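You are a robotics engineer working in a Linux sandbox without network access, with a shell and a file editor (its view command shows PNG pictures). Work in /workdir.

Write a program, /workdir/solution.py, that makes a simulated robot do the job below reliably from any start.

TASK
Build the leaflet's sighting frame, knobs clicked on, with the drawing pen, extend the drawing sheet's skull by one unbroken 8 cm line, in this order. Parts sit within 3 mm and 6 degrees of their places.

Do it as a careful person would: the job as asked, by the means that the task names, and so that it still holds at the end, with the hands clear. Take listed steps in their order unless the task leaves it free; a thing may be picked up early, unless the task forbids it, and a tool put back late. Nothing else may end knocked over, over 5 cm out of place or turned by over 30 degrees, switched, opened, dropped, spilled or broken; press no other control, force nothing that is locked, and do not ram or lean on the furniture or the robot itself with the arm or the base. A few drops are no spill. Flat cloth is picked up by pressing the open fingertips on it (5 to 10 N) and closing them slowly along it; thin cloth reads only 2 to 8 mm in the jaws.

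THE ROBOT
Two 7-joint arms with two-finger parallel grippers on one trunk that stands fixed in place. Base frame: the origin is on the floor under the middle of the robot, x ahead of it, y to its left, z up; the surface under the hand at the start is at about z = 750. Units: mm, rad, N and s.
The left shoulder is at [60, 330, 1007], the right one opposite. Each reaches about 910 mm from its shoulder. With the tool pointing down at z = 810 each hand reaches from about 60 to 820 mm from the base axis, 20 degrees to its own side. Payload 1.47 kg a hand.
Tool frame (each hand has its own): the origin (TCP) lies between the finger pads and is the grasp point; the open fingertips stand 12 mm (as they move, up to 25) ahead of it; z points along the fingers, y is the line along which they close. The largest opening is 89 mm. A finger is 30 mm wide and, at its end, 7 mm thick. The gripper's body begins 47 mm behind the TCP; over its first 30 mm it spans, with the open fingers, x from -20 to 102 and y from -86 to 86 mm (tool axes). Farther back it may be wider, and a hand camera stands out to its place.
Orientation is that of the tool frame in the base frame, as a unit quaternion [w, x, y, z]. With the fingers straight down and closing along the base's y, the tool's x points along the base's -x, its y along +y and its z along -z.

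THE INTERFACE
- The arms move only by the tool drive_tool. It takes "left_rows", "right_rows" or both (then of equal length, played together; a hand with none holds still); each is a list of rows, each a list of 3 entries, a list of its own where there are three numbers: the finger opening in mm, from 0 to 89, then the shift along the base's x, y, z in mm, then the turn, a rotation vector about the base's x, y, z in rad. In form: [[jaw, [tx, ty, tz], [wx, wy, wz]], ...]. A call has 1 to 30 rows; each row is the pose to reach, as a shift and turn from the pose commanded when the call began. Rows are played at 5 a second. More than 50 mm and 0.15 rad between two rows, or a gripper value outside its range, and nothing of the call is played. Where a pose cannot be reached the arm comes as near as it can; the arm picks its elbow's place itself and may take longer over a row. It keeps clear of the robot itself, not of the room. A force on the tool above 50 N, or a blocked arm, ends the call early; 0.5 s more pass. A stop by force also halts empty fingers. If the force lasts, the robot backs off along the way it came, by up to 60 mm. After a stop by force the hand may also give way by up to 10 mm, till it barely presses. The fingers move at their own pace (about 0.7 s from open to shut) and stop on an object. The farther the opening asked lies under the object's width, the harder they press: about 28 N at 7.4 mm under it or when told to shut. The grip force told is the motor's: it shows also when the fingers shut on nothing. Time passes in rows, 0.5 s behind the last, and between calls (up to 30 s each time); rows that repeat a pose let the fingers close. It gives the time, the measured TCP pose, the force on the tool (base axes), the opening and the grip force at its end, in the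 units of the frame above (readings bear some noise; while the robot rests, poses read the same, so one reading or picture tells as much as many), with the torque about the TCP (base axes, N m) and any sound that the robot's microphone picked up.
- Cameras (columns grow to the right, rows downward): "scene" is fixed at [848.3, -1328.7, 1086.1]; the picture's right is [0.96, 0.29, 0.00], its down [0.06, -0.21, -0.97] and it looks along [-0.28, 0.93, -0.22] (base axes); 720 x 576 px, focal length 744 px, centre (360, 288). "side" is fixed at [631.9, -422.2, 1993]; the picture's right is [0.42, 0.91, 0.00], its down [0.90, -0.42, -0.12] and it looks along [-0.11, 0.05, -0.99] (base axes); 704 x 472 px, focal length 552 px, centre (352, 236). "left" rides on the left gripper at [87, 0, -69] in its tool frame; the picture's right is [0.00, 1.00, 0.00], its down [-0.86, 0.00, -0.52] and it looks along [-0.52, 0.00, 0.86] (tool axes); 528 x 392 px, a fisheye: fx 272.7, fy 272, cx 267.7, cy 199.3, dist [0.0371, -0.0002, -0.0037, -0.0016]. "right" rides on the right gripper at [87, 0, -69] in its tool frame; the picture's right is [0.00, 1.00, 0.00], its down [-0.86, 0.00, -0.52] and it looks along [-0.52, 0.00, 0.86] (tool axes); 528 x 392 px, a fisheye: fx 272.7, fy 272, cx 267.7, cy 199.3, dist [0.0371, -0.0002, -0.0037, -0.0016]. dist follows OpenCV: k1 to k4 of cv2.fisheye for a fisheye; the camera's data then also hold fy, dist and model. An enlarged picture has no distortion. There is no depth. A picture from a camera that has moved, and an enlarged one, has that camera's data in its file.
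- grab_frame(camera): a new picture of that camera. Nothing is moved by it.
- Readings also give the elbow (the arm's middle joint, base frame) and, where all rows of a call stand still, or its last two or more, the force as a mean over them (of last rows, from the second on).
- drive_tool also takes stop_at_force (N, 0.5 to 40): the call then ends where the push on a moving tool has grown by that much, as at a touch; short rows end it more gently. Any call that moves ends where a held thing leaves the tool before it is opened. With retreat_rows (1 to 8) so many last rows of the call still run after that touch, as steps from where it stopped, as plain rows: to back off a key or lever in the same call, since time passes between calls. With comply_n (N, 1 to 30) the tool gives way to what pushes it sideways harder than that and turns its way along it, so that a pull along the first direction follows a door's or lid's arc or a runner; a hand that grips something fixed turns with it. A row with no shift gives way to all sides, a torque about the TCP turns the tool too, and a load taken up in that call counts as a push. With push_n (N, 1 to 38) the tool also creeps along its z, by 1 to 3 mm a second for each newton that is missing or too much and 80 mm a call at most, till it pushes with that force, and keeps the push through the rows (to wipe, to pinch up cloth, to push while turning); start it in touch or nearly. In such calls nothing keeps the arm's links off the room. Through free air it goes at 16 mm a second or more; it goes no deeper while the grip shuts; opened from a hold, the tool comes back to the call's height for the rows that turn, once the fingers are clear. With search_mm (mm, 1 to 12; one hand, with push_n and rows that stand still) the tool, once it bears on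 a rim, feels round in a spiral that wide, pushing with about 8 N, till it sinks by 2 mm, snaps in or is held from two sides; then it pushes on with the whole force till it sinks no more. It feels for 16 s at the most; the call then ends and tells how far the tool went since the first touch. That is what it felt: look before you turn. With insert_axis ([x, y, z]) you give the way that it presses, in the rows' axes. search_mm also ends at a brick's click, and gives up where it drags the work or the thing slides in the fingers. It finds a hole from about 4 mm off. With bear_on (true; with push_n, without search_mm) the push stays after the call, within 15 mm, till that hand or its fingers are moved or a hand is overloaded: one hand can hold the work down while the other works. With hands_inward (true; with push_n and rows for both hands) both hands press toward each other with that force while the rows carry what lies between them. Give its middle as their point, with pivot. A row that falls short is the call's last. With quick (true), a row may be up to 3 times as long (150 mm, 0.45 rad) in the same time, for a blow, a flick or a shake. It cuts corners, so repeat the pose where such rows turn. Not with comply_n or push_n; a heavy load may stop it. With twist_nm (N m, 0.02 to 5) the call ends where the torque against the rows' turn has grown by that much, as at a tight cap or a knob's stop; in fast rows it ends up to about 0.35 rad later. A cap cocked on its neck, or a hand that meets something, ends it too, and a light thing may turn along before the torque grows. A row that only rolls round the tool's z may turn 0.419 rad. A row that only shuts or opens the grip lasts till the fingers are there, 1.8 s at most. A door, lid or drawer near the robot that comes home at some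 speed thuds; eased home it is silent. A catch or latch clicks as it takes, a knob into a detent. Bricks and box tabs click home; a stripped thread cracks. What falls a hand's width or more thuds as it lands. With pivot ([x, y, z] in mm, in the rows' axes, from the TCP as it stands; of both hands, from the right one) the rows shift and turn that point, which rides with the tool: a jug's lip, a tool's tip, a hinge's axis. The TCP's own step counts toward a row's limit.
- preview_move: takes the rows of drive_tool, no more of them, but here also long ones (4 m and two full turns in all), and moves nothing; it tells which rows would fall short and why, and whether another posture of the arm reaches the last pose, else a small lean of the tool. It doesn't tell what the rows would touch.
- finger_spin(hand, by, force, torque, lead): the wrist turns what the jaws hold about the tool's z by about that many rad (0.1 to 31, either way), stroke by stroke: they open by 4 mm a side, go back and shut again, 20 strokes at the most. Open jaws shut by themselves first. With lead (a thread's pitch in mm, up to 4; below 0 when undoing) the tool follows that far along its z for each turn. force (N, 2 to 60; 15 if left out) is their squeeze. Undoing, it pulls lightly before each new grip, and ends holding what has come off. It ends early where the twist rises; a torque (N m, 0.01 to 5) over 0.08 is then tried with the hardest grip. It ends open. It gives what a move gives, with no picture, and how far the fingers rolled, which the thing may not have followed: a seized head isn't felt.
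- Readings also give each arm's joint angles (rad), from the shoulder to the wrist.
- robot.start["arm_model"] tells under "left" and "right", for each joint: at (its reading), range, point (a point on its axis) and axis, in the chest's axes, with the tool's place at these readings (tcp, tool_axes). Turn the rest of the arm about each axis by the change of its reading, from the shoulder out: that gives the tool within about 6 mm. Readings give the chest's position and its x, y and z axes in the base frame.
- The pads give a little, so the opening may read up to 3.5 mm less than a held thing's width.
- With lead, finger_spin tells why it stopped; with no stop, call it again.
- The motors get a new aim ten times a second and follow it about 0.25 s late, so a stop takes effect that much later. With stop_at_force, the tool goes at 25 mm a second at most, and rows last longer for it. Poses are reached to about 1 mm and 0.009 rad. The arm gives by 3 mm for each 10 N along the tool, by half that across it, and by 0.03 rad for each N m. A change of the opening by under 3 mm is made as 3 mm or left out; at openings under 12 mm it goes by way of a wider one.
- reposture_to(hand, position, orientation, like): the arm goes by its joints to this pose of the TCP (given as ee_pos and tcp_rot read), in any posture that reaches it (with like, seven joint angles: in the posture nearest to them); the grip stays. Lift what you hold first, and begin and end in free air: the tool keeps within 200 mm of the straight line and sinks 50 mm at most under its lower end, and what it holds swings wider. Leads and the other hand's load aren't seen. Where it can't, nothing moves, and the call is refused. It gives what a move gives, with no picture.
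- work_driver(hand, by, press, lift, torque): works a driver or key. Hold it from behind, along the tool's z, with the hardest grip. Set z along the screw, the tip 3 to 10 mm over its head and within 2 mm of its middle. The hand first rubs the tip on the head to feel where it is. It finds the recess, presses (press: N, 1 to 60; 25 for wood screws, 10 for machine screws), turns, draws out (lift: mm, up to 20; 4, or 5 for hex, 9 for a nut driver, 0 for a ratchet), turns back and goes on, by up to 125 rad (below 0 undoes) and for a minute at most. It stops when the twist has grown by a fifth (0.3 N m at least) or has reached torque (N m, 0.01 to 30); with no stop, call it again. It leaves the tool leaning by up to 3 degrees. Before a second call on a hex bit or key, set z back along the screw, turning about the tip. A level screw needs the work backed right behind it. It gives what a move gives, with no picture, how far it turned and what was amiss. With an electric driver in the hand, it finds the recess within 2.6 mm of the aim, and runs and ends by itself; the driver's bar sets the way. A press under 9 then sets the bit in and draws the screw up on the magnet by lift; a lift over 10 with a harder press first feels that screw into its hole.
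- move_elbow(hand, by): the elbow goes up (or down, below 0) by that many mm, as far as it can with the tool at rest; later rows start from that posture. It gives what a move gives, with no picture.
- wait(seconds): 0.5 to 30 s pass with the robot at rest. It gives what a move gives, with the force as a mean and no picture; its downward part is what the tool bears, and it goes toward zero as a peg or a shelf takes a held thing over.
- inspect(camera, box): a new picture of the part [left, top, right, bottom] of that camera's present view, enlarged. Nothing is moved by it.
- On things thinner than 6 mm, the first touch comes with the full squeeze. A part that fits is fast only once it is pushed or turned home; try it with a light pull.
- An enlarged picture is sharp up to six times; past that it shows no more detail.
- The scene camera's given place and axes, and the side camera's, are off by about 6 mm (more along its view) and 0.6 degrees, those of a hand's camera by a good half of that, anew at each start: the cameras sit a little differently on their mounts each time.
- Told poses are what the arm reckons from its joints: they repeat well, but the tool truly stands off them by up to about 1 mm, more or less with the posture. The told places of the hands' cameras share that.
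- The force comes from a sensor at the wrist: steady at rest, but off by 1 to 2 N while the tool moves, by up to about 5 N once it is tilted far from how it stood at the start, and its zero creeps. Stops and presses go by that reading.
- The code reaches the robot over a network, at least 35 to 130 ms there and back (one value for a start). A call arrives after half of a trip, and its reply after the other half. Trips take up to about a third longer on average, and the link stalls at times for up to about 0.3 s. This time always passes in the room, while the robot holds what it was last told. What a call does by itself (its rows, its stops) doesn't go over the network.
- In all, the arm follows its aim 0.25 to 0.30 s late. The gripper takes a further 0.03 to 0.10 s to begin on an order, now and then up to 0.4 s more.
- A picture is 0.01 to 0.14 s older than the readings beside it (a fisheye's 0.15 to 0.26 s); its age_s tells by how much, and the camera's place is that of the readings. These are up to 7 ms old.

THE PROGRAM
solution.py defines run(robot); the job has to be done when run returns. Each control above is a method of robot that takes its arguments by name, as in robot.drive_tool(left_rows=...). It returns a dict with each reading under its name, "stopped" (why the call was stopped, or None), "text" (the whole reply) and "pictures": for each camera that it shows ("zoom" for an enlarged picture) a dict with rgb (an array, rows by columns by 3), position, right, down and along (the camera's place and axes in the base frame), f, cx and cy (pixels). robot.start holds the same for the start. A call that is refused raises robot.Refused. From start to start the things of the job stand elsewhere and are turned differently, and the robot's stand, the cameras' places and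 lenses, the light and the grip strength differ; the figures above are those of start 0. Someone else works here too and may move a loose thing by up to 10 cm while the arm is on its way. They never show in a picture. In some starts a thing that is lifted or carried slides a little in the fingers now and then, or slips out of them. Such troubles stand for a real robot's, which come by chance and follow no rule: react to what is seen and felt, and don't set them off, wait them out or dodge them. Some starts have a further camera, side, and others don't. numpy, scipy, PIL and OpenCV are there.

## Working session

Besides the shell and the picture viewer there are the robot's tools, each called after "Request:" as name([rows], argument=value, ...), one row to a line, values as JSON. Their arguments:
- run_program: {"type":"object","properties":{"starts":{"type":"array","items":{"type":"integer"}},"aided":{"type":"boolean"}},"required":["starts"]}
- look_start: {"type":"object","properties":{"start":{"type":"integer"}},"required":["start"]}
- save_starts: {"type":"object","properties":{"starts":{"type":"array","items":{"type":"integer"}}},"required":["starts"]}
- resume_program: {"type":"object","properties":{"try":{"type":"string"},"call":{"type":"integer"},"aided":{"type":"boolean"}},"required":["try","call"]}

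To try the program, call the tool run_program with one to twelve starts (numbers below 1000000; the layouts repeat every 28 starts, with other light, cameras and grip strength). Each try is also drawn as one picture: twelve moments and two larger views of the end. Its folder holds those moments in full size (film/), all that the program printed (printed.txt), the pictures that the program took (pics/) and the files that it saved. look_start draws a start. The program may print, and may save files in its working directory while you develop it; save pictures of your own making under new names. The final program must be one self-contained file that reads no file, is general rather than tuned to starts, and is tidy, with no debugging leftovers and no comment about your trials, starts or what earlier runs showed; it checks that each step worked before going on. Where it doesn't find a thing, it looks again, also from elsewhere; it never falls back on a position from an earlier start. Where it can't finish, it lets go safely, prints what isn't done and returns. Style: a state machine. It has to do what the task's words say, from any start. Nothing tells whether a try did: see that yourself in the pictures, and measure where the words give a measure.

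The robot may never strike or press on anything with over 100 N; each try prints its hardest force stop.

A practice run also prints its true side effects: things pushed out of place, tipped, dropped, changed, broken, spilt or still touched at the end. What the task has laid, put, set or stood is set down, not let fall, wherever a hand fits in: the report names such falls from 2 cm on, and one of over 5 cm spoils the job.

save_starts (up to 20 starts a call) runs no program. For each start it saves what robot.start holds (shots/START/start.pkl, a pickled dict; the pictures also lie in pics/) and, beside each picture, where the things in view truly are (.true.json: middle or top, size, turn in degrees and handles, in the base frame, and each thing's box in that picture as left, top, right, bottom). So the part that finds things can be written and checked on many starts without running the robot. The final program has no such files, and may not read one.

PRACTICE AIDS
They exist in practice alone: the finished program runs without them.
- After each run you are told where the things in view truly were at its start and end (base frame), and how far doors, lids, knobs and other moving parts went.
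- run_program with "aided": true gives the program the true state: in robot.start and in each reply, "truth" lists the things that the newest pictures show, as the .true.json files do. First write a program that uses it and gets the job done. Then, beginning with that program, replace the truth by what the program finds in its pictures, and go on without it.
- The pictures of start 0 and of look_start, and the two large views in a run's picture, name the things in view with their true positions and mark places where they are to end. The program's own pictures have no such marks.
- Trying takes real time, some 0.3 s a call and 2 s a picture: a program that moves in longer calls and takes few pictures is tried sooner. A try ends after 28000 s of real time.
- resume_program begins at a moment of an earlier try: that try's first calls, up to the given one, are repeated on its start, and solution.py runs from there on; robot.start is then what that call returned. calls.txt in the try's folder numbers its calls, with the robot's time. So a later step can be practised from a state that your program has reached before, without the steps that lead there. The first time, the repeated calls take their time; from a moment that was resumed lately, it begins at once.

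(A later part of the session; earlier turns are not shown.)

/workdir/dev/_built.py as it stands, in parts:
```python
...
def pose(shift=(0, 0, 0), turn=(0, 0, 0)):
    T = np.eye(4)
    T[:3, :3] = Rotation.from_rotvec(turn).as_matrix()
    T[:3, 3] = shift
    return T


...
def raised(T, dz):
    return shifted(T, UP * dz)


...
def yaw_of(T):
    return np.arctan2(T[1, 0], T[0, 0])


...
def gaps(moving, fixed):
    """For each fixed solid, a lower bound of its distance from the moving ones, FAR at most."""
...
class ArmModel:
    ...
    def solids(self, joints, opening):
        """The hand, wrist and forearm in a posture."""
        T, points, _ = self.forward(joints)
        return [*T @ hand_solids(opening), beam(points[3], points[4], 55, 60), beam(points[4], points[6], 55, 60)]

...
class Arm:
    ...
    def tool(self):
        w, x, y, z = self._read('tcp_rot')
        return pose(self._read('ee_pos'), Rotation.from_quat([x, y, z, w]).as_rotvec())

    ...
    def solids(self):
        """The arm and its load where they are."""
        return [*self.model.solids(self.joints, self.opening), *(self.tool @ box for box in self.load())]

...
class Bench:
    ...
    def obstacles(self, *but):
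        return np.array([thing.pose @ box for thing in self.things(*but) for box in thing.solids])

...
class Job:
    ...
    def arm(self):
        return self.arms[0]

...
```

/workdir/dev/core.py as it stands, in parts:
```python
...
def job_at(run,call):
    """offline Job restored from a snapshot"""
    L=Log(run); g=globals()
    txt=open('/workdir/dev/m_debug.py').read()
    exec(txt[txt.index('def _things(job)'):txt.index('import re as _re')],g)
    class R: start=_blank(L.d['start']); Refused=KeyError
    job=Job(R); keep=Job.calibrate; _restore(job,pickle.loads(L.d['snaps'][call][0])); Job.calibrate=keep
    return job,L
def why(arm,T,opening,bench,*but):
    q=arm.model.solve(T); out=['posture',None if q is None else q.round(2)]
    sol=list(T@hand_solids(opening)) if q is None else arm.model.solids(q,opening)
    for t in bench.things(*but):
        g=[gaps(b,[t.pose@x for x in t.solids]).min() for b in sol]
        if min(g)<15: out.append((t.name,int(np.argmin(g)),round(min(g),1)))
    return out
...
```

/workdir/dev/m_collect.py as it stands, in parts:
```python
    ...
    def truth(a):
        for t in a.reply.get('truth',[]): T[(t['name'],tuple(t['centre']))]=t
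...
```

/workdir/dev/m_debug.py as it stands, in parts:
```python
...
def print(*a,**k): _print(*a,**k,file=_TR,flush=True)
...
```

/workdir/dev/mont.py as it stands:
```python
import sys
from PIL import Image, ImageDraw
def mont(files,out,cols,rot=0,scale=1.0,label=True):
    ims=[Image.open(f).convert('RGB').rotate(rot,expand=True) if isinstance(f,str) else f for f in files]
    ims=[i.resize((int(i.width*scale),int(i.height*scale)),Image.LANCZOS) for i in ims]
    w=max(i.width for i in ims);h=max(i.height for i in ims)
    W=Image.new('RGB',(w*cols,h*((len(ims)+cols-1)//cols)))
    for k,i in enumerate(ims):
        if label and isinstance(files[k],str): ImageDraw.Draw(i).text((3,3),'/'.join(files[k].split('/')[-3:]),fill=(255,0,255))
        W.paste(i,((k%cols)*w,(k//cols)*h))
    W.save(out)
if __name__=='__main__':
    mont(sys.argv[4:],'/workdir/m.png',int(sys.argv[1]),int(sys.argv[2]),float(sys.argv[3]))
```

```bash
cd /workdir; cat src/f_arm.py src/g_bench.py
```

```text
# ---------------------------------------------------------------------------- arms

class ArmModel:
    """Kinematics of one arm, for postures with the elbow up and the third joint at zero."""

    FREE = [0, 1, 3, 4, 5, 6]
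    STRAIGHT_ELBOW = 0.4

    def __init__(self, start, side):
        told = start['arm_model'][side]
        chest = np.eye(4)
        chest[:3, :3], chest[:3, 3] = np.transpose(start['chest axes']), start['chest position']
        self.rest, self.limits = np.array(told['at']), np.array(told['range'])
        self.points = apply(chest, told['point'])
        self.axes = unit(np.array(told['axis']) @ chest[:3, :3].T)
        turn = Rotation.from_matrix(np.transpose(told['tool_axes'])).as_rotvec()
        self.tool = chest @ pose(told['tcp'], turn)

    def forward(self, joints):
        """The tool's pose, and a point on each joint's axis with its direction."""
        turns = Rotation.from_rotvec(self.axes * (joints - self.rest)[:, None]).as_matrix()
        T, step, points, axes = np.eye(4), np.eye(4), [], []
        for turn, point, axis in zip(turns, self.points, self.axes):
            points.append(apply(T, point))
            axes.append(T[:3, :3] @ axis)
            step[:3, :3], step[:3, 3] = turn, point - turn @ point
            T = T @ step
        return T @ self.tool, np.array(points), np.array(axes)

    def solve(self, T):
        """Joint angles for a tool pose; None where it is out of reach, or takes the wrist near the other shoulder."""
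        out = T[:3, 3] - self.points[0]
        joints = np.array([self.axes[0, 2] * np.arctan2(out[1], out[0]), 0.2, 0, 1.6, 0, 1.3, 0])
        now, _, axes = self.forward(joints)
        joints[6] = turn_between(now, T) @ axes[6]
        for _ in range(25):
            now, points, axes = self.forward(joints)
            miss = np.r_[(T[:3, 3] - now[:3, 3]) / 300, turn_between(now, T)]
            if np.abs(miss).max() < 1e-3:
                joints[6] = wrap(joints[6])
                apart = norm(points[4, :2] * (1, -1) - self.points[0, :2])
                return joints if self.margin(joints) > 0 and apart > 250 else None
            slope = np.vstack([np.cross(axes, now[:3, 3] - points).T / 300, axes.T])[:, self.FREE]
            step = np.linalg.solve(slope.T @ slope + 1e-3 * np.eye(6), slope.T @ miss)
            joints[self.FREE] += step * min(1.0, 0.5 / np.abs(step).max())
        return None

    def solids(self, joints, opening):
        """The hand, wrist and forearm in a posture."""
        T, points, _ = self.forward(joints)
        return [*T @ hand_solids(opening), beam(points[3], points[4], 55, 60), beam(points[4], points[6], 55, 60)]

    def margin(self, joints):
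        """How far, in rad, a posture is from joint limits and from a straight elbow or wrist."""
        return min((joints - self.limits[:, 0]).min(), (self.limits[:, 1] - joints).min(),
                   joints[3] - self.STRAIGHT_ELBOW - 0.2, abs(joints[5]) + 0.02)


class Arm:
    """One arm with its gripper and hand camera."""

    def __init__(self, robot, side):
        self.robot, self.side = robot, side
        self.model = ArmModel(robot.start, side)
        self.reply = robot.start
        self.aim = self.tool
        self.jaw = self.opening
        self.lens = robot.start['pictures'][side]
        self.told_mount = inverse(self.model.tool) @ camera_pose(self.lens)
        self.mount = self.told_mount
        self.settled = True
        self.sounds = ''
        self.part = None            # what the jaws hold
        self.held = None            # its pose in the tool frame

    def _read(self, name):
        return np.array(self.reply[f'{self.side}_{name}'], float)

    @property
    def tool(self):
        w, x, y, z = self._read('tcp_rot')
        return pose(self._read('ee_pos'), Rotation.from_quat([x, y, z, w]).as_rotvec())

    @property
    def joints(self):
        return self._read('joint angles')

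    @property
    def force(self):
        return self._read('contact_force')

    @property
    def opening(self):
        return float(self._read('gripper_width'))

    @property
    def shoulder(self):
        return self.model.points[0]

    def load(self):
        """The solids that the hand carries, in the tool frame."""
        return [self.held @ box for box in self.part.solids] if self.part else []

    def hang(self):
        """How far under the TCP the load may hang once it has slid and swung."""
        return norm(corners(self.part, self.held)).max() + 30 if self.part else 1.0

    def solids(self):
        """The arm and its load where they are."""
        return [*self.model.solids(self.joints, self.opening), *(self.tool @ box for box in self.load())]

    def screens(self):
        """What the held part hides from the camera."""
        return [(self.tool @ self.held, self.part.shape)] if self.part else []

    def _call(self, control, aim, **arguments):
        """Run a control; returns whether it was stopped or fell short."""
        self.reply = getattr(self.robot, control)(**arguments)
        self.settled = False
        self.sounds += self.reply.get('heard') or ''
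        aim = self.tool if aim is None else aim
        short = any('out of reach' in name for name in self.reply) and norm((self.tool - aim)[:3, 3]) > 2
        stopped = bool(self.reply['stopped'] or short)
        self.aim = self.tool if stopped else aim
        if self.part and self.opening < 1.5:
            raise Trouble(f'the {self.part.name} slipped out of the fingers')
        return stopped

    def follow(self, poses, **options):
        """Drive through the poses, one to a row."""
        rows = [[float(self.jaw), (T[:3, 3] - self.aim[:3, 3]).tolist(),
                 turn_between(self.aim, T).tolist()] for T in poses]
        aim = None if 'push_n' in options else poses[-1]
        return self._call('drive_tool', aim, **{f'{self.side}_rows': rows}, **options)

    def move(self, T, step=30.0, **options):
        """Go straight to a pose, at `step` mm to a row or as near to that as one call allows."""
        shift, turn = T[:3, 3] - self.aim[:3, 3], turn_between(self.aim, T)
        n = int(np.clip(np.ceil(max(norm(shift) / step, norm(turn) / 0.1)), 1, 30))
        start = self.aim
        return self.follow([pose(start[:3, 3] + shift * k / n, turn * k / n) @ shifted(start, -start[:3, 3])
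                            for k in range(1, n + 1)], **options)

    def go(self, T, **options):
        """Like move, but with no call where the hand is there already."""
        return self.move(T, **options) if norm((T - self.aim)[:3, 3]) > 1 else None

    def swing(self, start, end):
        """Follow the tool's way from one posture to another, in legs that each end in its posture."""
        postures = np.linspace(start, end, 200)
        poses = [self.model.forward(joints)[0] for joints in postures]
        rows = np.cumsum([max(norm((b - a)[:3, 3]) / 36, norm(turn_between(a, b)) / 0.11)
                          for a, b in zip(poses, poses[1:])])
        marks = 1 + np.flatnonzero(np.diff(rows.astype(int), append=-1))
        for leg in np.array_split(marks, 1 + len(marks) // 10):
            stopped = self.follow([poses[k] for k in leg]) or self.reposture(postures[leg[-1]])
            if stopped:
                return stopped
        return None

    def reposture(self, joints):
        """Bring the elbow back to where the posture has it, with the tool in its place."""
        if np.abs(self.joints - joints).max() < 0.15:
            return None
        x, y, z, w = Rotation.from_matrix(self.aim[:3, :3]).as_quat().tolist()
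        try:
            return self._call('reposture_to', self.aim, hand=self.side, position=self.aim[:3, 3].tolist(),
                              orientation=[w, x, y, z], like=joints.tolist())
        except self.robot.Refused:
            return None

    def set_jaw(self, opening):
        self.jaw = opening
        return self.follow([self.aim] * 2)

    def rest(self):
        """Let the arm come to rest; the force is then read as a mean."""
        return self._call('wait', self.aim, seconds=0.5)

    def _shot(self, picture):
        tool = camera_pose(picture) @ inverse(self.told_mount)
        return Shot(picture, tool @ self.mount, tool, self.opening)

    def _settle(self):
        if not self.settled:
            time.sleep(0.35)
            self.settled = True

    def look(self):
        self._settle()
        return self._shot(self.robot.grab_frame(camera=self.side)['pictures'][self.side])

    def zoom(self, points, margin=10.0):
        """An enlarged picture of these points with `margin` mm round them; None if out of view."""
        view = Shot(self.lens, self.tool @ self.mount, self.tool, self.opening)
        points = np.atleast_2d(points)
        pixels = view.project(points)
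        spare = (margin * self.lens['f'] / norm(points - view.eye))[:, None]
        low = np.maximum((pixels - spare).min(0), 0)
        high = np.minimum((pixels + spare).max(0), view.size)
        if np.any(high - low < 4):
            return None
        half = np.minimum(max(44, (high - low).max() / 2), view.size / 2)
        middle = np.clip((low + high) / 2, half, view.size - half)
        self._settle()
        box = np.rint(np.r_[middle - half, middle + half]).astype(int).tolist()
        return self._shot(self.robot.inspect(camera=self.side, box=box)['pictures']['zoom'])

    def calibrate(self):
        """Find how the camera sits on the hand from its view of the open fingers."""
        outline, views = finger_outline(self.opening), []
        for side in (-1, 1):
            finger = [(x, side * (self.opening / 2 + 3), z) for x, z in ((16, 11), (-15, -18))]
            shot = self.zoom(apply(self.tool, finger), 8)
            views.append((Shot(shot.picture, self.told_mount, np.eye(4), shot.opening), outline))
        found = fit_shape(views, np.eye(4), [5, 5, 5, 0.012, 0.012, 0.012], frame=self.told_mount)
        if found.support < 0.7:
            return False
        self.mount = inverse(found.pose) @ self.told_mount
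        return True


# ---------------------------------------------------------------------------- the bench

class Bench:
    """Where everything on the table is believed to be."""

    def __init__(self):
        self.table = Thing('table', None, [upright(1500, 1500, 30)], flat(0, 0, TABLE_Z - 30))
        self.shoulders = Thing('shoulders', None, [flat(60, y, 0) @ upright(70, 70, 330) for y in (-330, 330)],
                               flat(0, 0, TABLE_Z))
        self.board = Thing('board', plate_shape(180, 115, 18), board_solids())
        self.base = Thing('base', base_shape(), [upright(100, 75, 22)])
        self.leaflet = Thing('leaflet', leaflet_shape(), [
            upright(210, 97, 3), beam((0, -96, 0), (0, 40, 268), 16, 212), solid((-160, -40, 0), (160, 97, 200))])
        self.helper = Thing('helping hand', None, [])
        self.pen = drawing_pen()
        self.parts = [*kit(), self.pen]

    def things(self, *but):
        fixtures = self.table, self.shoulders, self.board, self.base, self.leaflet, self.helper
        return [thing for thing in (*fixtures, *self.parts) if thing.pose is not None and thing not in but]

    def obstacles(self, *but):
        return np.array([thing.pose @ box for thing in self.things(*but) for box in thing.solids])

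    def screens(self, *but):
        """The things that may hide something from a camera."""
        return [(thing.pose, thing.shape) for thing in self.things(*but) if thing.shape]

    def covers(self, plate, point):
        return np.all(np.abs(apply(inverse(plate.pose), point)[:2]) < np.diag(plate.solids[0])[:2])

    def level(self, point):
        """The height of the table, board or base at a point."""
        return TABLE_Z + max([0, *(2 * plate.solids[0][2, 2] for plate in (self.board, self.base)
                                   if self.covers(plate, point))])

    def riders(self, plate):
        return [part for part in self.parts
                if part.pose is not None and plate.pose is not None and self.covers(plate, part.pose[:3, 3])]

    def move(self, plate, T):
        """Note where a large thing is, together with the parts that are on it."""
        for part in self.riders(plate):
            part.pose = T @ inverse(plate.pose) @ part.pose
        plate.pose = T

    def backing(self, plate, T, shot, screens):
        """How well a picture shows a large thing in the pose T, together with the parts that are on it."""
        group = [(T @ inverse(plate.pose) @ thing.pose, thing.shape) for thing in (plate, *self.riders(plate))]
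        return np.mean([fit_shape([(shot, shape)], P, JUST_PLACED, others=screens + group[:k] + group[k + 1:]).support
                        for k, (P, shape) in enumerate(group)])

    def seat(self, part):
        return self.base.pose @ pose(part.seat)

    def fit_seated(self, part, shot, screens=(), tilts=(0.0,)):
        """Fit a seated upright to a picture of its top, trying these tilts outward along the frame."""
        poses = [self.seat(part) @ pose(turn=(0, tilt * np.sign(part.seat[0]), 0)) for tilt in tilts]
        others = [*self.screens(part), *screens]
        return max((fit_shape([(shot, part.shape)], T, LEANING, pose(apply(T, part.top)), others) for T in poses),
                   key=lambda fit: fit.support)

    def lean(self, part, shot, screens=(), tilts=(0.0,)):
        """How far a picture shows the top of a seated upright off its place."""
        found = self.fit_seated(part, shot, screens, tilts)
        return apply(found.pose - self.seat(part), part.top) * (1, 1, 0) * (found.support > GOOD_FIT)

    def known_places(self, part):
        """The poses that a part has in its place on the board, and on its way down to its seat."""
        if not part.slot:
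            return []
        heights = np.arange(0, part.entry + 10, 12)
        return [self.board.pose @ pose(part.slot), *(raised(self.seat(part), dz) for dz in heights)]

    def free_spots(self, part, near):
        """Points of the bare table, well apart and with room round them, the roomiest and nearest first."""
        others, found = self.obstacles(part, self.table), []
        spots = [np.array([x, y, TABLE_Z]) for x in TABLE_FRONT + np.arange(60, 241, 30) for y in range(-420, 621, 40)]
        rooms = [(spot, gaps(pose(spot) @ upright(part.size, part.size, 150), others).min()) for spot in spots]
        for spot, room in sorted(rooms, key=lambda pair: norm(pair[0] - near[:3, 3]) - 8 * pair[1]):
            if room > 15 and all(norm(spot - other) > 100 for other in found):
                found.append(spot)
        return found


def corners(thing, T=None):
    return apply(thing.pose if T is None else T, thing.lattice((-1, 1)))


def pivot(part, T):
    """A level frame in the middle of a part that is in the pose T."""
    return pose(apply(T, part.middle))


def both_ends(part, T):
    """A part's pose, and its pose upside down if that looks the same; a round one is spun so that y lies level."""
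    poses = [T, T @ pose(2 * part.middle, (np.pi, 0, 0))][:1 + part.flips]
    return [P @ pose(turn=UP * np.arctan2(-P[2, 1], -P[2, 0]) * (part.turns == ROUND)) for P in poses]


def is_near(part, T, distance):
    """Whether a part is in the pose T, give or take its symmetry, `distance` and 5 degrees."""
    apart = min((inverse(T) @ P for P in both_ends(part, part.pose)), key=lean_of)
    twist = 0 if part.turns == ROUND else wrap(yaw_of(apart), 2 * np.pi / part.turns)
    offset = (apply(apart, part.middle) - part.middle) * (1, 1, 0.75)
    return norm(offset) < distance and max(lean_of(apart), abs(twist)) < np.radians(5)


def swung_poses(shot, part, tool, T):
    """Poses between the pads in which a picture from the side may show a part that was held in the pose T."""
    plane = tool @ pose((0, 0, 12), (-np.pi / 2 * np.sign(apply(inverse(tool), shot.eye)[1]), 0, 0))
    back, pads = inverse(plane), plane @ solid((-14, -12, -1), (14, 14, 1))
    rest = shifted(back @ T, -apply(back @ T, part.middle) * (1, 1, 0))
    view = Shot(shot.picture, back @ shot.camera, back @ shot.tool, shot.opening)
    search = OutlineSearch(view, part, 0 * UP, part.size + 12, min(1.5, part.size / 30))
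    poses = (plane @ P for _, P in search.best(rest, np.arange(0, 2 * np.pi, min(0.2, 3 / part.size)), 100))
    return [P for P in poses if gaps(P @ np.array(part.solids), pads).min() < 0][:12]


def fit_held(side, own, part, T):
    """Fit a held part, last seen in the pose T, to a picture from the side and one from its own hand."""
    fingers, fits = [(own.tool, finger_blocks(own.opening))], []
    for guess in [*swung_poses(side, part, own.tool, T), *(raised(T, -slide) for slide in (0, 5, 10))]:
        frame = shifted(own.tool, apply(guess, part.middle) - own.tool[:3, 3])
        fit = fit_shape([(side, part.shape), (own, part.edge_on or part.shape)], guess, SWUNG, frame, fingers)
        fits.append(Fit(min(both_ends(part, fit.pose), key=lean_of), fit.support, fit.weakest, 2 * fit.in_view))
    return max(fits, key=lambda fit: fit.support + fit.evidence - norm(apply(fit.pose - T, part.middle)) / 200)


SEARCH_REACH = 150.0


def set_on(part, T, point):
    """A part, turned as in the pose T, with its middle over a point and its underside level with it."""
    return shifted(T, point - [*apply(T, part.middle)[:2], apply(T, part.shape.points)[:, 2].min()])


def outline_guesses(shot, part, spot, reach, bench):
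    """Poses round a spot of the table in which a picture may show a part, the likeliest first."""
    cell = min(1.5, (reach + part.size) / 60)
    search, found = OutlineSearch(shot, part, spot + 9 * UP, reach, cell), []
    for rest in (*part.rests, *part.leans):
        rest = set_on(part, rest, 0 * UP)
        tiles = 1 if corners(part, rest)[:, 2].max() * reach < 5000 else 3
        step = 7 if part.turns == ROUND and abs(rest[2, 2]) > 0.99 else min(0.3, 5 / part.size)
        for score, T in search.best(rest, np.arange(0, 2 * np.pi, step), 3, tiles):
            ray = apply(T, part.middle) - shot.eye
            floors = {bench.level(apply(T, part.middle)), min(map(bench.level, corners(part, T)))}
            found += [(score, shifted(T, ray / ray[2] * (floor - TABLE_Z - 9))) for floor in floors]
    return [T for _, T in sorted(found, key=lambda guess: -guess[0])]


def tone_of(shots, part, T, others):
    """How well the pictures show a part's colour where it would be in the pose T."""
    core = apply(T, part.lattice((-0.5, 0, 0.5)))
    seen = [shot.sample(shot.project(core)[None])[0][shot.sees(core, others)] for shot in shots]
    return np.mean([likeness(np.median(colours, 0), part.colour) for colours in seen if len(colours)] or [0])


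def fit_loose(shots, part, T, bench):
    """Fit a part that may rest anyhow, from a guess that is least sure along the first picture's view."""
    middle = apply(T, part.middle)
    frame = pose(middle, np.pi * unit(UP + unit(shots[0].eye - middle)))
    others = bench.screens(bench.board, bench.base)
    fit = fit_shape([(shot, part.shape) for shot in shots], T, ANYHOW, frame, others)
    fit.tone = tone_of(shots, part, fit.pose, others)
    return fit


def guess_poses(shots, part, spot, reach, bench, hints):
    """The poses, round a spot of the table or near one of the hints, in which two pictures best show a part."""
    fits = [fit_loose(order, part, T, bench) for order in (shots, shots[::-1])
            for T in outline_guesses(order[0], part, spot, reach, bench)[:20]]
    fits = [fit for fit in fits if gaps(pivot(part, fit.pose) @ upright(1, 1, 1), bench.obstacles()).min() > 0
            and gaps(fit.pose @ np.array(part.solids), bench.obstacles()).min() > -9]
    fits += [fit_loose(shots, part, T, bench) for T in hints]
    distinct = []
    for fit in sorted(fits, key=lambda fit: -fit.evidence):
        if all(norm(apply(fit.pose, part.middle) - apply(other.pose, part.middle)) > 15 for other in distinct):
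            distinct.append(fit)
    return distinct


def settled(part, T, bench):
    """A fitted pose, right way up; where it is about to stand or lie on a top, made to do just that."""
    T = min(both_ends(part, T), key=lean_of)
    middle = apply(T, part.middle)
    if lean_of(T) < max(2 / part.size, np.radians(part.rights + 1)):
        T = flat(*middle - part.middle, yaw_of(T))
    lowest = min(apply(T, part.shape.points), key=lambda point: point[2] - bench.level(point))
    gap = lowest[2] - bench.level(lowest)
    return raised(T, -gap) if abs(gap) < 2.5 else T


def square(centre, half):
    return centre + half * np.array([(1, 1, 0), (1, -1, 0), (-1, 1, 0), (-1, -1, 0)])


def best_fit(shots, shape, guesses, prior, others=()):
    fits = [fit_shape([(shot, shape) for shot in shots], T, prior, others=others) for T in guesses]
    return max(fits, key=lambda fit: fit.support)
```

```bash
cd /workdir; cat dev/pq dev/pb; cat dev/m_debug.py; cat dev/core.py; dev/pq 046_start87 325 345 220
```

```text
#!/bin/bash
# pq run from to [width]: everything between two calls, less the multi-start fits and plain travel
/workdir/dev/pb $1 $2 $3 '.' ${4:-160} | awk '/fit#/{ n=$2 $3; c++; last=$0; if (n==p) {next} p=n; print; next } {p=""; print}' | grep -v 'guess#.*r150 ev=0.[0-2]' | grep -vE 'drive . n[0-9]+ j[0-9]+ \[[^]]*\] +-> .* g[0-9]+ *$'
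#!/bin/bash
# pb run from to : brief log between two call numbers (states, guesses, ways, troubles, stops)
/workdir/dev/pl $1 | awk -v a=$2 -v b=$3 '{ if (match($0,/@[0-9]+$/)) n=substr($0,RSTART+1)+0; if (n>=a && n<=b) print }' | grep -E "${4:-guess#|way |!!|\*\*|held moved|Setback|cannot|== (search|drag|present|take_over|lay|press|give_up)}" | grep -v Setback | cut -c1-${5:-150}


# ======== dev only: tracing
import pickle as _pk, traceback as _tb
import builtins as _b
_print=_b.print; _TR=open('trace.txt','w') if __name__!='solution' else None
def print(*a,**k): _print(*a,**k,file=_TR,flush=True)
_FITS=[]; _N=[0]; _JOB=[None]; _TRUTH={}
_fit0=fit_shape
def _r(v,n=1): return '['+' '.join(f'{x:.{n}f}' for x in np.ravel(v))+']'
def _name(shape):
    j=_JOB[0]
    for t in (j.bench.board,j.bench.base,j.bench.leaflet,*j.bench.parts,*[v for v in vars(j.bench).values() if isinstance(v,Thing)]):
        if t.shape is shape: return t.name
    return 'hand' if shape.on_hand else '?'
def fit_shape(views,guess,prior,frame=None,others=()):
    f=_fit0(views,guess,prior,frame,others)
    F=guess if frame is None else frame
    d=inverse(F)@f.pose@inverse(guess)@F
    nm=_name(views[0][1])
    callers=[__import__('sys')._getframe(k).f_code.co_name for k in (1,2)]
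    if 'fit_loose' in callers or 'fit_held' in callers: return f
    quiet='best_fit' in callers
    if not quiet: print(f'      fit#{len(_FITS)} {nm} s={f.support:.2f}/{f.in_view:.1f} d={_r(d[:3,3])} r={_r(1000*turn_between(np.eye(4),d),0)} at={_r(f.pose[:3,3])}')
    _FITS.append(dict(name=nm,state=getattr(_JOB[0],'_st',''),guess=guess,prior=prior,frame=frame,pose=f.pose,support=f.support,
        others=[(T,_name(s)) for T,s in others],shots=[getattr(s,'_id',None) for s,_ in views]))
    return f
_SHOTS=[]; _Q=[{}]
_shot0=Arm._shot
def _shot(self,picture):
    s=_shot0(self,picture); s._id=len(_SHOTS)
    _SHOTS.append(({**picture,'rgb':cv2.imencode('.png',np.asarray(picture['rgb'],np.uint8))[1]},s.camera,s.tool,s.opening,_N[0],getattr(_JOB[0],'_st','')))
    return s
Arm._shot=_shot
class _Spy:
    def __init__(s,r): s._r=r; s.start=r.start; s.Refused=r.Refused
    def __getattr__(s,name):
        fn=getattr(s._r,name)
        def call(**k):
            try: out=fn(**k)
            except Exception as e:
                print('    REFUSED',name,str(e)[:300]); raise
            _N[0]+=1
            for t in out.get('truth',[]) or []: _TRUTH[(t['name'],tuple(t['centre']))]=(_N[0],t)
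            if name not in('inspect','grab_frame'):
                sw=__import__('sys')._getframe(3).f_code.co_name in('swing','go','set_jaw') or __import__('sys')._getframe(4).f_code.co_name=='go'; sw=sw and not out['stopped'] and not out.get('heard')
                side=k.get('hand') or ('left' if 'left_rows' in k else 'right' if 'right_rows' in k else _JOB[0].arm.side)
                opt={a:b for a,b in k.items() if a not in('left_rows','right_rows','hand','position','orientation','like')}
                extra={a:b for a,b in out.items() if not a.startswith(('left','right','chest','stopped')) and a not in('text','pictures','stopped','time_s','truth')}
                rows=k.get(side+'_rows')
                what=f'{name[:5]} {side[0]}'+(f' n{len(rows)} j{rows[-1][0]:.0f} {_r(rows[-1][1])}' if rows else '')
                if not sw: print(f'    {_N[0]} t{out["time_s"]:.0f} {what} {opt or ""} -> {_r(out[side+"_ee_pos"])} F{_r(out[side+"_contact_force"])} w{out[side+"_gripper_width"]} g{out[side+"_gripper_force"]:.0f} {(out["stopped"] or "")[:110].replace('the force on the tool changed by as much as was asked','FORCE').split('; the comm')[0]} {extra or ""}')
                if name=='reposture_to' and np.abs(_Q[0].get(side,0)-np.array(k['like'])).max()>0.7: print('      drift was',_r(_Q[0].get(side,0)-np.array(k['like']),2))
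                _Q[0][side]=np.array(out[side+'_joint angles'])
                if name=='reposture_to' and np.abs(np.array(out[side+'_joint angles'])-k['like']).max()>0.25: print('      posture differs',_r(out[side+'_joint angles'],2),_r(k['like'],2))
            return out
        return call
def _true(name,c):
    nm={'post':'grooved post','knob':'post knob'}.get(name,name)
    ts=[t for n,t in _TRUTH.values() if t['name']==nm and n>_N[0]-8]
    t=min(ts,key=lambda t:norm(t['centre']-c),default=None)
    return f"true {t['centre']} tilt {t.get('tilt')}" if t else ''
_gp0=guess_poses
def guess_poses(shots,part,spot,reach,bench,hints):
    fits=_gp0(shots,part,spot,reach,bench,hints)
    for f in [f for k,f in enumerate(fits[:1 if reach<50 else 3]) if f.evidence>0.33 or reach<50]:
        c=apply(f.pose,part.middle)
        _FITS.append(dict(name=part.name,state='search',guess=f.pose,prior=ANYHOW,frame=None,pose=f.pose,support=f.support,others=[],shots=[s._id for s in shots]))
        print(f'      guess#{len(_FITS)-1} r{reach:.0f} ev={f.evidence:.2f} s={f.support:.2f} v={f.in_view:.1f} tone={f.tone:.2f} at={_r(c)} tilt={np.degrees(lean_of(f.pose)):.0f}',_true(part.name,c))
    return fits
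_fh0=fit_held
def fit_held(side,own,part,T):
    t0=time.process_time(); f=_fh0(side,own,part,T); c=apply(f.pose,part.middle)
    _FITS.append(dict(name=part.name,state='examine',guess=T,prior=SWUNG,frame=own.tool,pose=f.pose,support=f.support,others=[],shots=[side._id,own._id]))
    print(f'      examined#{len(_FITS)-1} s={f.support:.2f} v={f.in_view:.1f} tone={f.tone:.2f} moved={_r(c-apply(T,part.middle))} swing={np.degrees(turn_between(T,f.pose)@own.tool[:3,1]):.1f} at={_r(c)} tilt={np.degrees(lean_of(f.pose)):.1f} {time.process_time()-t0:.0f}s',_true(part.name,c))
    return f
_go0=Job.go_on
def _go(self):
    t0=time.process_time(); out=_go0(self); w=self.way
    print(f'      way on {out.__name__} {w.purpose} {w.arm.side} cost {w.cost:.1f} lean {lean_of(w.end@w.grip@pose(turn=(np.pi,0,0))):.2f} to {_r(w.end[:3,3],0)} {time.process_time()-t0:.0f}s'); return out
Job.go_on=_go
_plan0=Job.plan
def _plan(self):
    t0=time.process_time(); w=_plan0(self)
    if w: print(f'      way {w.purpose} {w.arm.side} cost {w.cost:.1f} lean {lean_of(w.starts[0]@w.grip@pose(turn=(np.pi,0,0))):.2f} from {_r(w.starts[0][:3,3],0)} tilt {np.degrees(lean_of(w.starts[0])):.0f} to {_r(w.end[:3,3],0)} {time.process_time()-t0:.0f}s')
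    return w
Job.plan=_plan
def _wrap(name):
    fn=getattr(Job,name)
    def w(self,*a,**k):
        self._st=name+' '+(self.part.name if self.part else '')
        print('  ==',self._st,'@%d'%_N[0]); open('mem.txt','a').write(f"{_N[0]} {name} {__import__('resource').getrusage(0).ru_maxrss//1024} {time.process_time():.0f}\n"); _SNAPS.setdefault(_N[0],[]).append(_snap(self,name))
        try: return fn(self,*a,**k)
        except Trouble as e:
            print('  !! TROUBLE',e); _EV.append(f'{_N[0]}:{e}'); raise
        except Exception as e:
            print('  !! CRASH',_tb.format_exc()[-900:]); _EV.append(f'{_N[0]}:CRASH {e!r}'[:120]); raise
    w.__name__=name
    setattr(Job,name,w)
_EV=[]; _SNAPS={}; _START=[None]
def _things(job): b=job.bench; return [b.board,b.base,b.leaflet,*b.parts,b.helper]
def _strip(r): return {k:({c:{a:b for a,b in p.items() if a!='rgb'} for c,p in v.items()} if k=='pictures' else v) for k,v in r.items() if k not in('text','truth')}
def _blank(start):
    for c in('left','right'): start['pictures'][c]['rgb']=np.zeros((392,528,3),np.uint8)
    return start
def _plain(job,v):
    if isinstance(v,Thing): return ('@thing',_things(job).index(v))
    if isinstance(v,Arm): return ('@arm',v.side)
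    if isinstance(v,Way): return ('@way',{k:_plain(job,x) for k,x in vars(v).items()})
    if isinstance(v,list): return [_plain(job,x) for x in v]
    return v
def _rich(job,v):
    if isinstance(v,tuple) and v and isinstance(v[0],str) and v[0].startswith('@'):
        if v[0]=='@thing': return _things(job)[v[1]]
        if v[0]=='@arm': return job._arms[v[1]]
        return Way(**{k:_rich(job,x) for k,x in v[1].items()})
    if isinstance(v,list): return [_rich(job,x) for x in v]
    return v
def _snap(job,state):
    return _pk.dumps(dict(state=state,job={k:_plain(job,v) for k,v in vars(job).items() if k not in('robot','bench','_arms') and not isinstance(v,TopView)},
        things=[{k:v for k,v in vars(t).items() if k in('pose','done','last_seen') or k=='solids' and t is job.bench.helper} for t in _things(job)],
        arms={a.side:{k:(_strip(v) if k=='reply' else _plain(job,v)) for k,v in vars(a).items() if k not in('robot','model','lens')} for a in job.arms}))
def _restore(job,d):
    job._arms={a.side:a for a in job.arms}
    for t,v in zip(_things(job),d['things']): vars(t).update(v)
    for side,v in d['arms'].items(): vars(job._arms[side]).update({k:_rich(job,x) for k,x in v.items()})
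    vars(job).update({k:_rich(job,v) for k,v in d['job'].items()})
    first=Job.calibrate
    def once(self):
        Job.calibrate=first; return getattr(self,globals().get('_GOTO') or d['state'])
    Job.calibrate=once
import re as _re, inspect as _in
for _n,_f in list(vars(Job).items()):
    if callable(_f) and _n in _STATES.split(): _wrap(_n)
def run(robot):
    spy=_Spy(robot)
    if '_RESUMES' in globals():
        import base64
        def off(r):
            arms=_pk.loads(_pk.loads(base64.b64decode(r[0]))[1])['arms']
            return sum(norm(np.subtract(a['reply'][s+'_ee_pos'],robot.start[s+'_ee_pos'])) for s,a in arms.items())
        r=min(_RESUMES,key=off)
        if off(r)<3 and robot.start['time_s']>0:
            globals().update(_RESUME=r[0],_GOTO=r[1]); spy.start,d,_N[0]=_pk.loads(base64.b64decode(_RESUME)); _blank(spy.start)
    _START[0]=_strip(spy.start); job=Job(spy); _JOB[0]=job
    if '_RESUME' in globals(): _restore(job,_pk.loads(d))
    if '_hook' in globals(): _hook(job)
    if '_UPTO' in globals():
        choose0=Job.choose; n0=sum(p.done for p in job.bench.parts)
        Job.choose=lambda self: None if sum(p.done for p in self.bench.parts)>=n0+_UPTO else choose0(self)
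    try: job.run()
    except Trouble: pass
    except Exception: print(_tb.format_exc()[-900:]); _EV.append('CRASH '+_tb.format_exc()[-300:])
    finally:
        _pk.dump(dict(fits=_FITS,shots=_SHOTS,truth=_TRUTH,snaps=_SNAPS,start=_START[0]),open('log.pkl','wb'))
        _TR.close(); _print('SUMMARY seated',sum(p.done for p in job.bench.parts),'calls',_N[0],'MB',__import__('resource').getrusage(0).ru_maxrss//1024,'events',_EV)
import glob
_src=''.join(open(f).read() for f in sorted(glob.glob('/workdir/src/*.py')))
open('/workdir/dev/_built.py','w').write(_src)
exec(compile(_src,'/workdir/dev/_built.py','exec'))
np.set_printoptions(precision=3,suppress=True,linewidth=170)
from PIL import Image
def overlay(shot,items,gamma=0.7,scale=1,others=()):
    im=(255*(shot.rgb/255)**gamma).astype(np.uint8)
    im=cv2.resize(im,None,fx=scale,fy=scale,interpolation=cv2.INTER_CUBIC)
    for T,shape,col in items:
        P,_,_=shape.edges(apply(inverse(T),shot.eye)); P=apply(T,P)
        if not shape.on_hand: P=P[shot.sees(P,others)]
        for u,v in (shot.project(P)+.5)*scale-.5:
            if abs(u)<5000 and abs(v)<5000: cv2.circle(im,(int(u*16),int(v*16)),16,col,-1,cv2.LINE_AA,4)
    return Image.fromarray(im)
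import pickle,sys,os,json
sys.path.insert(0,'/workdir/dev'); sys.path.insert(0,'/workdir')
from mont import mont
def load(s,run='012'):
    log,T=pickle.load(open(f'/workdir/runs/{run}_start{s}/log.pkl','rb'))
    return [(tag,Shot(p,c,t,o)) for tag,p,c,t,o in log],T
def tp(T,n): return [flat(*t['centre'],np.radians(t['yaw'] or 0)) for k,t in sorted(T.items()) if t['name']==n]
H={'grooved post':82,'bottom rail':10,'top rail':5,'grid pane':52,'peep sight':24,'post knob':10,'sight rod':36.5,'sight sleeve':20,'frame base':11,'frame board':14}
def rundir(r):
    return sorted(glob.glob(f'/workdir/runs/{r}*'))[0] if not os.path.isdir(f'/workdir/runs/{r}') else f'/workdir/runs/{r}'
class Log:
    def __init__(s,r):
        d=pickle.load(open(rundir(r)+'/log.pkl','rb')); s.fits=[{**f,'shots':[k for k in f['shots'] if k is not None]} for f in d['fits']]; s.raw=d['shots']; s.truth=d['truth']; s.d=d
        b=Bench(); s.shape={t.name:t.shape for t in (*[v for v in vars(b).values() if isinstance(v,Thing)],*b.parts)}; s.shape['?']=pane_top_shape()
    def shot(s,i):
        p,c,t,o=s.raw[i][:4]; return Shot({**p,'rgb':cv2.imdecode(p['rgb'],1)},c,t,o)
    def refit(s,i,shape=None,prior=None):
        f=s.fits[i]
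        return fit_shape([(s.shot(k),shape or s.shape[f['name']]) for k in f['shots']],f['guess'],f['prior'] if prior is None else prior,f['frame'],[(T,s.shape[n]) for T,n in f['others'] if n in s.shape])
    def view(s,i,scale=1.2,gamma=.7):
        f=s.fits[i]; out=[]
        for k in f['shots']:
            im=overlay(s.shot(k),[(f['pose'],s.shape[f['name']],(0,255,0))],gamma,scale,[(T,s.shape[n]) for T,n in f['others'] if n in s.shape])
            ImageDraw.Draw(im).text((3,3),f"{i} {f['name']} {f['support']:.2f} {f['state']}",fill=(255,0,255)); out.append(im)
        return out
from PIL import ImageDraw
def job_at(run,call):
    """offline Job restored from a snapshot"""
    L=Log(run); g=globals()
    txt=open('/workdir/dev/m_debug.py').read()
    exec(txt[txt.index('def _things(job)'):txt.index('import re as _re')],g)
    class R: start=_blank(L.d['start']); Refused=KeyError
    job=Job(R); keep=Job.calibrate; _restore(job,pickle.loads(L.d['snaps'][call][0])); Job.calibrate=keep
    return job,L
def why(arm,T,opening,bench,*but):
    q=arm.model.solve(T); out=['posture',None if q is None else q.round(2)]
    sol=list(T@hand_solids(opening)) if q is None else arm.model.solids(q,opening)
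    for t in bench.things(*but):
        g=[gaps(b,[t.pose@x for x in t.solids]).min() for b in sol]
        if min(g)<15: out.append((t.name,int(np.argmin(g)),round(min(g),1)))
    return out
def plan_way(b,p,arms): return Planner(b,p,p.pose,arms).way()
def halved(s,k=2):
    p=dict(s.picture); p['rgb']=cv2.resize(np.asarray(p['rgb']),None,fx=1/k,fy=1/k,interpolation=cv2.INTER_AREA)
    for a in('f','cx','cy','fy'):
        if a in p: p[a]=p[a]/k
    return Shot(p,s.camera,s.tool,s.opening)
 == insert peep sight @326
 327 t498 drive r n4 j0 [0.0 0.0 -20.0] {sf: 5} -> [401.5 -371.4 861.6] F[-0.3 0.1 0.2] w4.0 g26 STOP 4 (right) FORCE 
 == release peep sight @327
 == check peep sight @329
 fit#75 peep sight s=0.68/1.0 d=[-0.3 0.5 0.3] r=[1 8 5] at=[401.1 -371.3 812.3]
 == choose peep sight @331
 == search drawing pen @331
 !! TROUBLE there is no free way for the right arm
 == recover drawing pen @339
 == survey drawing pen @342
 !! TROUBLE there is no free way for the right arm
 == recover drawing pen @344
```

```bash
cd /workdir; export OMP_NUM_THREADS=1 OPENBLAS_NUM_THREADS=1; sed -n 330,346p runs/046_start87/calls.txt | cut -c1-200; cat > /tmp/a.py <<'E'
exec(open('/workdir/dev/core.py').read())
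for c in (339,342,344):
    job,L=job_at('046_start87',c)
    print(c,job.arm.side,job.parked)
    for a in job.arms: print(a.side,a.tool[:3,3],a.tool[:3,2],a.joints)
    r=[a for a in job.arms if a.side=='right'][0]; l=[a for a in job.arms if a.side=='left'][0]
    print('gap to other arm',[round(gaps(b,np.array(l.solids())).min(),1) for b in r.solids()])
    print('gap to obst',[round(gaps(b,job.bench.obstacles()).min(),1) for b in r.solids()])
E
python /tmp/a.py
```

```text
330 502.2 s drive_tool
331 502.6 s inspect
332 535.0 s drive_tool
333 537.4 s drive_tool
334 539.8 s drive_tool
335 542.2 s drive_tool
336 544.6 s drive_tool
337 546.8 s drive_tool
338 547.9 s reposture_to
339 550.1 s drive_tool
340 557.1 s drive_tool
341 558.9 s drive_tool
342 560.3 s drive_tool
343 561.6 s drive_tool
344 562.0 s grab_frame
345 569.2 s drive_tool
346 571.0 s drive_tool
339 left False
left [ 400.   170.2 1090.3] [-0.343 -0.004 -0.939] [ 0.251 -0.066  0.098  1.735  0.129  1.799 -2.786]
right [ 401.3 -371.7  921.9] [ 0.002  0.    -1.   ] [-0.115 -0.375 -0.005  2.548 -0.002  0.967 -0.122]
gap to other arm [np.float64(60.0), np.float64(60.0), np.float64(60.0), np.float64(60.0), np.float64(60.0), np.float64(60.0), np.float64(60.0), np.float64(60.0), np.float64(60.0), np.float64(60.0), np.float64(60.0), np.float64(60.0), np.float64(60.0), np.float64(60.0)]
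gap to obst [np.float64(20.5), np.float64(19.9), np.float64(55.4), np.float64(48.7), np.float64(60.0), np.float64(58.2), np.float64(37.5), np.float64(29.1), np.float64(40.5), np.float64(21.9), np.float64(23.9), np.float64(-8.6), np.float64(60.0), np.float64(20.7)]
342 left False
left [ 399.9  170.7 1150.2] [-0.343 -0.004 -0.939] [ 0.25  -0.023  0.098  1.511  0.134  1.977 -2.759]
right [ 401.3 -371.7  921.9] [ 0.002  0.    -1.   ] [-0.115 -0.375 -0.005  2.548 -0.002  0.967 -0.122]
gap to other arm [np.float64(60.0), np.float64(60.0), np.float64(60.0), np.float64(60.0), np.float64(60.0), np.float64(60.0), np.float64(60.0), np.float64(60.0), np.float64(60.0), np.float64(60.0), np.float64(60.0), np.float64(60.0), np.float64(60.0), np.float64(60.0)]
gap to obst [np.float64(20.5), np.float64(19.9), np.float64(55.4), np.float64(48.7), np.float64(60.0), np.float64(58.2), np.float64(37.5), np.float64(29.1), np.float64(40.5), np.float64(21.9), np.float64(23.9), np.float64(-8.6), np.float64(60.0), np.float64(20.7)]
344 left False
left [ 399.6  170.5 1089.3] [-0.343 -0.004 -0.939] [ 0.25  -0.07   0.099  1.74   0.131  1.798 -2.784]
right [ 401.3 -371.7  921.9] [ 0.002  0.    -1.   ] [-0.115 -0.375 -0.005  2.548 -0.002  0.967 -0.122]
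gap to other arm [np.float64(60.0), np.float64(60.0), np.float64(60.0), np.float64(60.0), np.float64(60.0), np.float64(60.0), np.float64(60.0), np.float64(60.0), np.float64(60.0), np.float64(60.0), np.float64(60.0), np.float64(60.0), np.float64(60.0), np.float64(60.0)]
gap to obst [np.float64(20.5), np.float64(19.9), np.float64(55.4), np.float64(48.7), np.float64(60.0), np.float64(58.2), np.float64(37.5), np.float64(29.1), np.float64(40.5), np.float64(21.9), np.float64(23.9), np.float64(-8.6), np.float64(60.0), np.float64(20.7)]
```

```bash
cd /workdir; export OMP_NUM_THREADS=1 OPENBLAS_NUM_THREADS=1; cat src/b_solids.py; cat > /tmp/a.py <<'E'
exec(open('/workdir/dev/core.py').read())
job,L=job_at('046_start87',339)
r=[a for a in job.arms if a.side=='right'][0]; b=job.bench
print('leaflet',b.leaflet.pose[:3,3],np.degrees(yaw_of(b.leaflet.pose)),'base',b.base.pose[:3,3],np.degrees(yaw_of(b.base.pose)))
print(r.tool)
for dz in range(0,340,30):
    print(dz,why(r,raised(r.tool,dz),88,b))
print([ (k[0],v[1]['centre'],v[1].get('yaw'),v[1].get('size')) for k,v in L.truth.items() if 'leaflet' in k[0]][:3])
E
python /tmp/a.py
```

```text
# ---------------------------------------------------------------------------- clearance
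# A solid is a box given as a 4 x 4 matrix: its three half edges, then its middle.

FAR = 60.0


def solid(low, high):
    low, high = np.array(low, float), np.array(high, float)
    return pose((low + high) / 2) @ np.diag([*np.abs(high - low) / 2, 1])


def upright(half_x, half_y, height):
    return solid((-half_x, -half_y, 0), (half_x, half_y, height))


def beam(a, b, half_thick, half_wide):
    """A box from point a to point b, whose width lies level."""
    a, b = np.array(a, float), np.array(b, float)
    side = unit(np.cross(b - a, UP) + 1e-6)
    T = pose((a + b) / 2)
    T[:3, :3] = np.column_stack([(b - a) / 2, half_wide * side, half_thick * unit(np.cross(b - a, side))])
    return T


def gaps(moving, fixed):
    """For each fixed solid, a lower bound of its distance from the moving ones, FAR at most."""
    moving, fixed = np.reshape(moving, (-1, 4, 4))[:, :3], np.reshape(fixed, (-1, 4, 4))[:, :3]
    between = moving[:, None, :, 3] - fixed[None, :, :, 3]
    spans = np.abs(moving[:, None, :, :3]).sum(-1) + np.abs(fixed[None, :, :, :3]).sum(-1)
    i, j = np.nonzero(np.all(np.abs(between) < spans + FAR, axis=-1))
    a, b = moving[i, :, :3].transpose(0, 2, 1), fixed[j, :, :3].transpose(0, 2, 1)
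    axes = unit(np.concatenate([a, b, np.cross(a[:, :, None], b[:, None]).reshape(-1, 9, 3)], 1))
    reach = np.abs(axes @ np.concatenate([a, b], 1).transpose(0, 2, 1)).sum(-1)
    apart = np.abs(axes @ between[i, j, :, None])[..., 0] - reach
    found = np.full(len(fixed), FAR)
    np.minimum.at(found, j, apart.max(1, initial=-FAR))
    return found


def hand_solids(opening):
    """The gripper, its camera and the last joint in the tool frame."""
    h, tip = opening / 2, fingertip(opening)
    found = [solid((-20, -50, -77), (29, 50, -47)), solid((-37, -50, -152), (37, 50, -77)),
             solid((-56, -17, -119), (-33, 17, -82)), solid((-50, -50, -260), (50, 50, -152)),
             beam((80.5, 0, -89), (102, 0, -77), 12.5, 14), beam((36, 0, -122), (82, 0, -92), 7, 14)]
    for side in (-1, 1):
        found += [solid((-16, side * h, tip - 40), (16, side * (h + 7.5), tip)),
                  solid((-12, side * h, tip - 40), (12, side * (h + 16), tip - 8)),
                  solid((-19, side * h, -80), (19, side * max(60, h + 42), tip - 37))]
    return np.array(found)


leaflet [ 364.015 -657.807  750.   ] -83.7458739460099 base [ 400.726 -320.307  750.   ] 0.38523931794197647
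[[   1.       0.002    0.002  401.3  ]
 [   0.002   -1.       0.    -371.7  ]
 [   0.002    0.      -1.     921.9  ]
 [   0.       0.       0.       1.   ]]
0 ['posture', array([-0.12, -0.38,  0.  ,  2.55,  0.  ,  0.97, -0.12]), ('leaflet', 11, np.float64(-8.9))]
30 ['posture', array([-0.12, -0.41,  0.  ,  2.49,  0.  ,  1.06, -0.12]), ('leaflet', 11, np.float64(-14.5))]
60 ['posture', array([-0.12, -0.44,  0.  ,  2.42,  0.  ,  1.16, -0.12]), ('leaflet', 11, np.float64(-10.3))]
90 ['posture', array([-0.12, -0.46,  0.  ,  2.35,  0.  ,  1.25, -0.12]), ('leaflet', 10, np.float64(9.5))]
120 ['posture', array([-0.12, -0.46,  0.  ,  2.27,  0.  ,  1.33, -0.12])]
150 ['posture', array([-0.12, -0.46,  0.  ,  2.18,  0.  ,  1.42, -0.12])]
180 ['posture', array([-0.12, -0.45,  0.  ,  2.08,  0.  ,  1.5 , -0.12])]
210 ['posture', array([-0.12, -0.43,  0.  ,  1.98,  0.  ,  1.59, -0.12])]
240 ['posture', array([-0.12, -0.4 ,  0.  ,  1.87,  0.  ,  1.67, -0.12])]
270 ['posture', array([-0.12, -0.36,  0.  ,  1.75,  0.  ,  1.75, -0.12])]
300 ['posture', array([-0.12, -0.32,  0.  ,  1.61,  0.  ,  1.84, -0.12])]
330 ['posture', array([-0.12, -0.26,  0.  ,  1.46,  0.  ,  1.93, -0.12])]
[('frame leaflet', [362.0, -658.0, 883.0], -83.0, [420.0, 193.0, 265.0])]
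```

```bash
cd /workdir; ls runs/046_start87 runs/046_start87/film; 
```

```text
runs/046_start87:
calls.txt
film
film.png
log.pkl
mem.txt
pics
printed.txt
solution.py
trace.txt

runs/046_start87/film:
00_0s.png
01_32s.png
02_66s.png
03_91s.png
04_129s.png
05_164s.png
06_230s.png
07_284s.png
08_391s.png
09_486s.png
10_673s.png
11_713s.png
```

```bash
cd /workdir; export OMP_NUM_THREADS=1 OPENBLAS_NUM_THREADS=1; cat dev/tr.py; python dev/tr.py 046_start86 leaflet | head -20
```

```text
# tr.py run name : the true places of a thing over a run
import pickle,sys,glob
d=pickle.load(open(glob.glob(f'/workdir/runs/{sys.argv[1]}*/log.pkl')[0],'rb'))
print('; '.join(f"{n}:{[int(x) for x in t['centre']]} {t.get('tilt')}" for n,t in sorted(d['truth'].values(),key=lambda v:v[0]) if sys.argv[2] in t['name'] and n>=int((sys.argv[3:] or [0])[0])))
407:[418, -531, 883] 0; 409:[407, -542, 883] 0; 501:[399, -540, 883] 0
```

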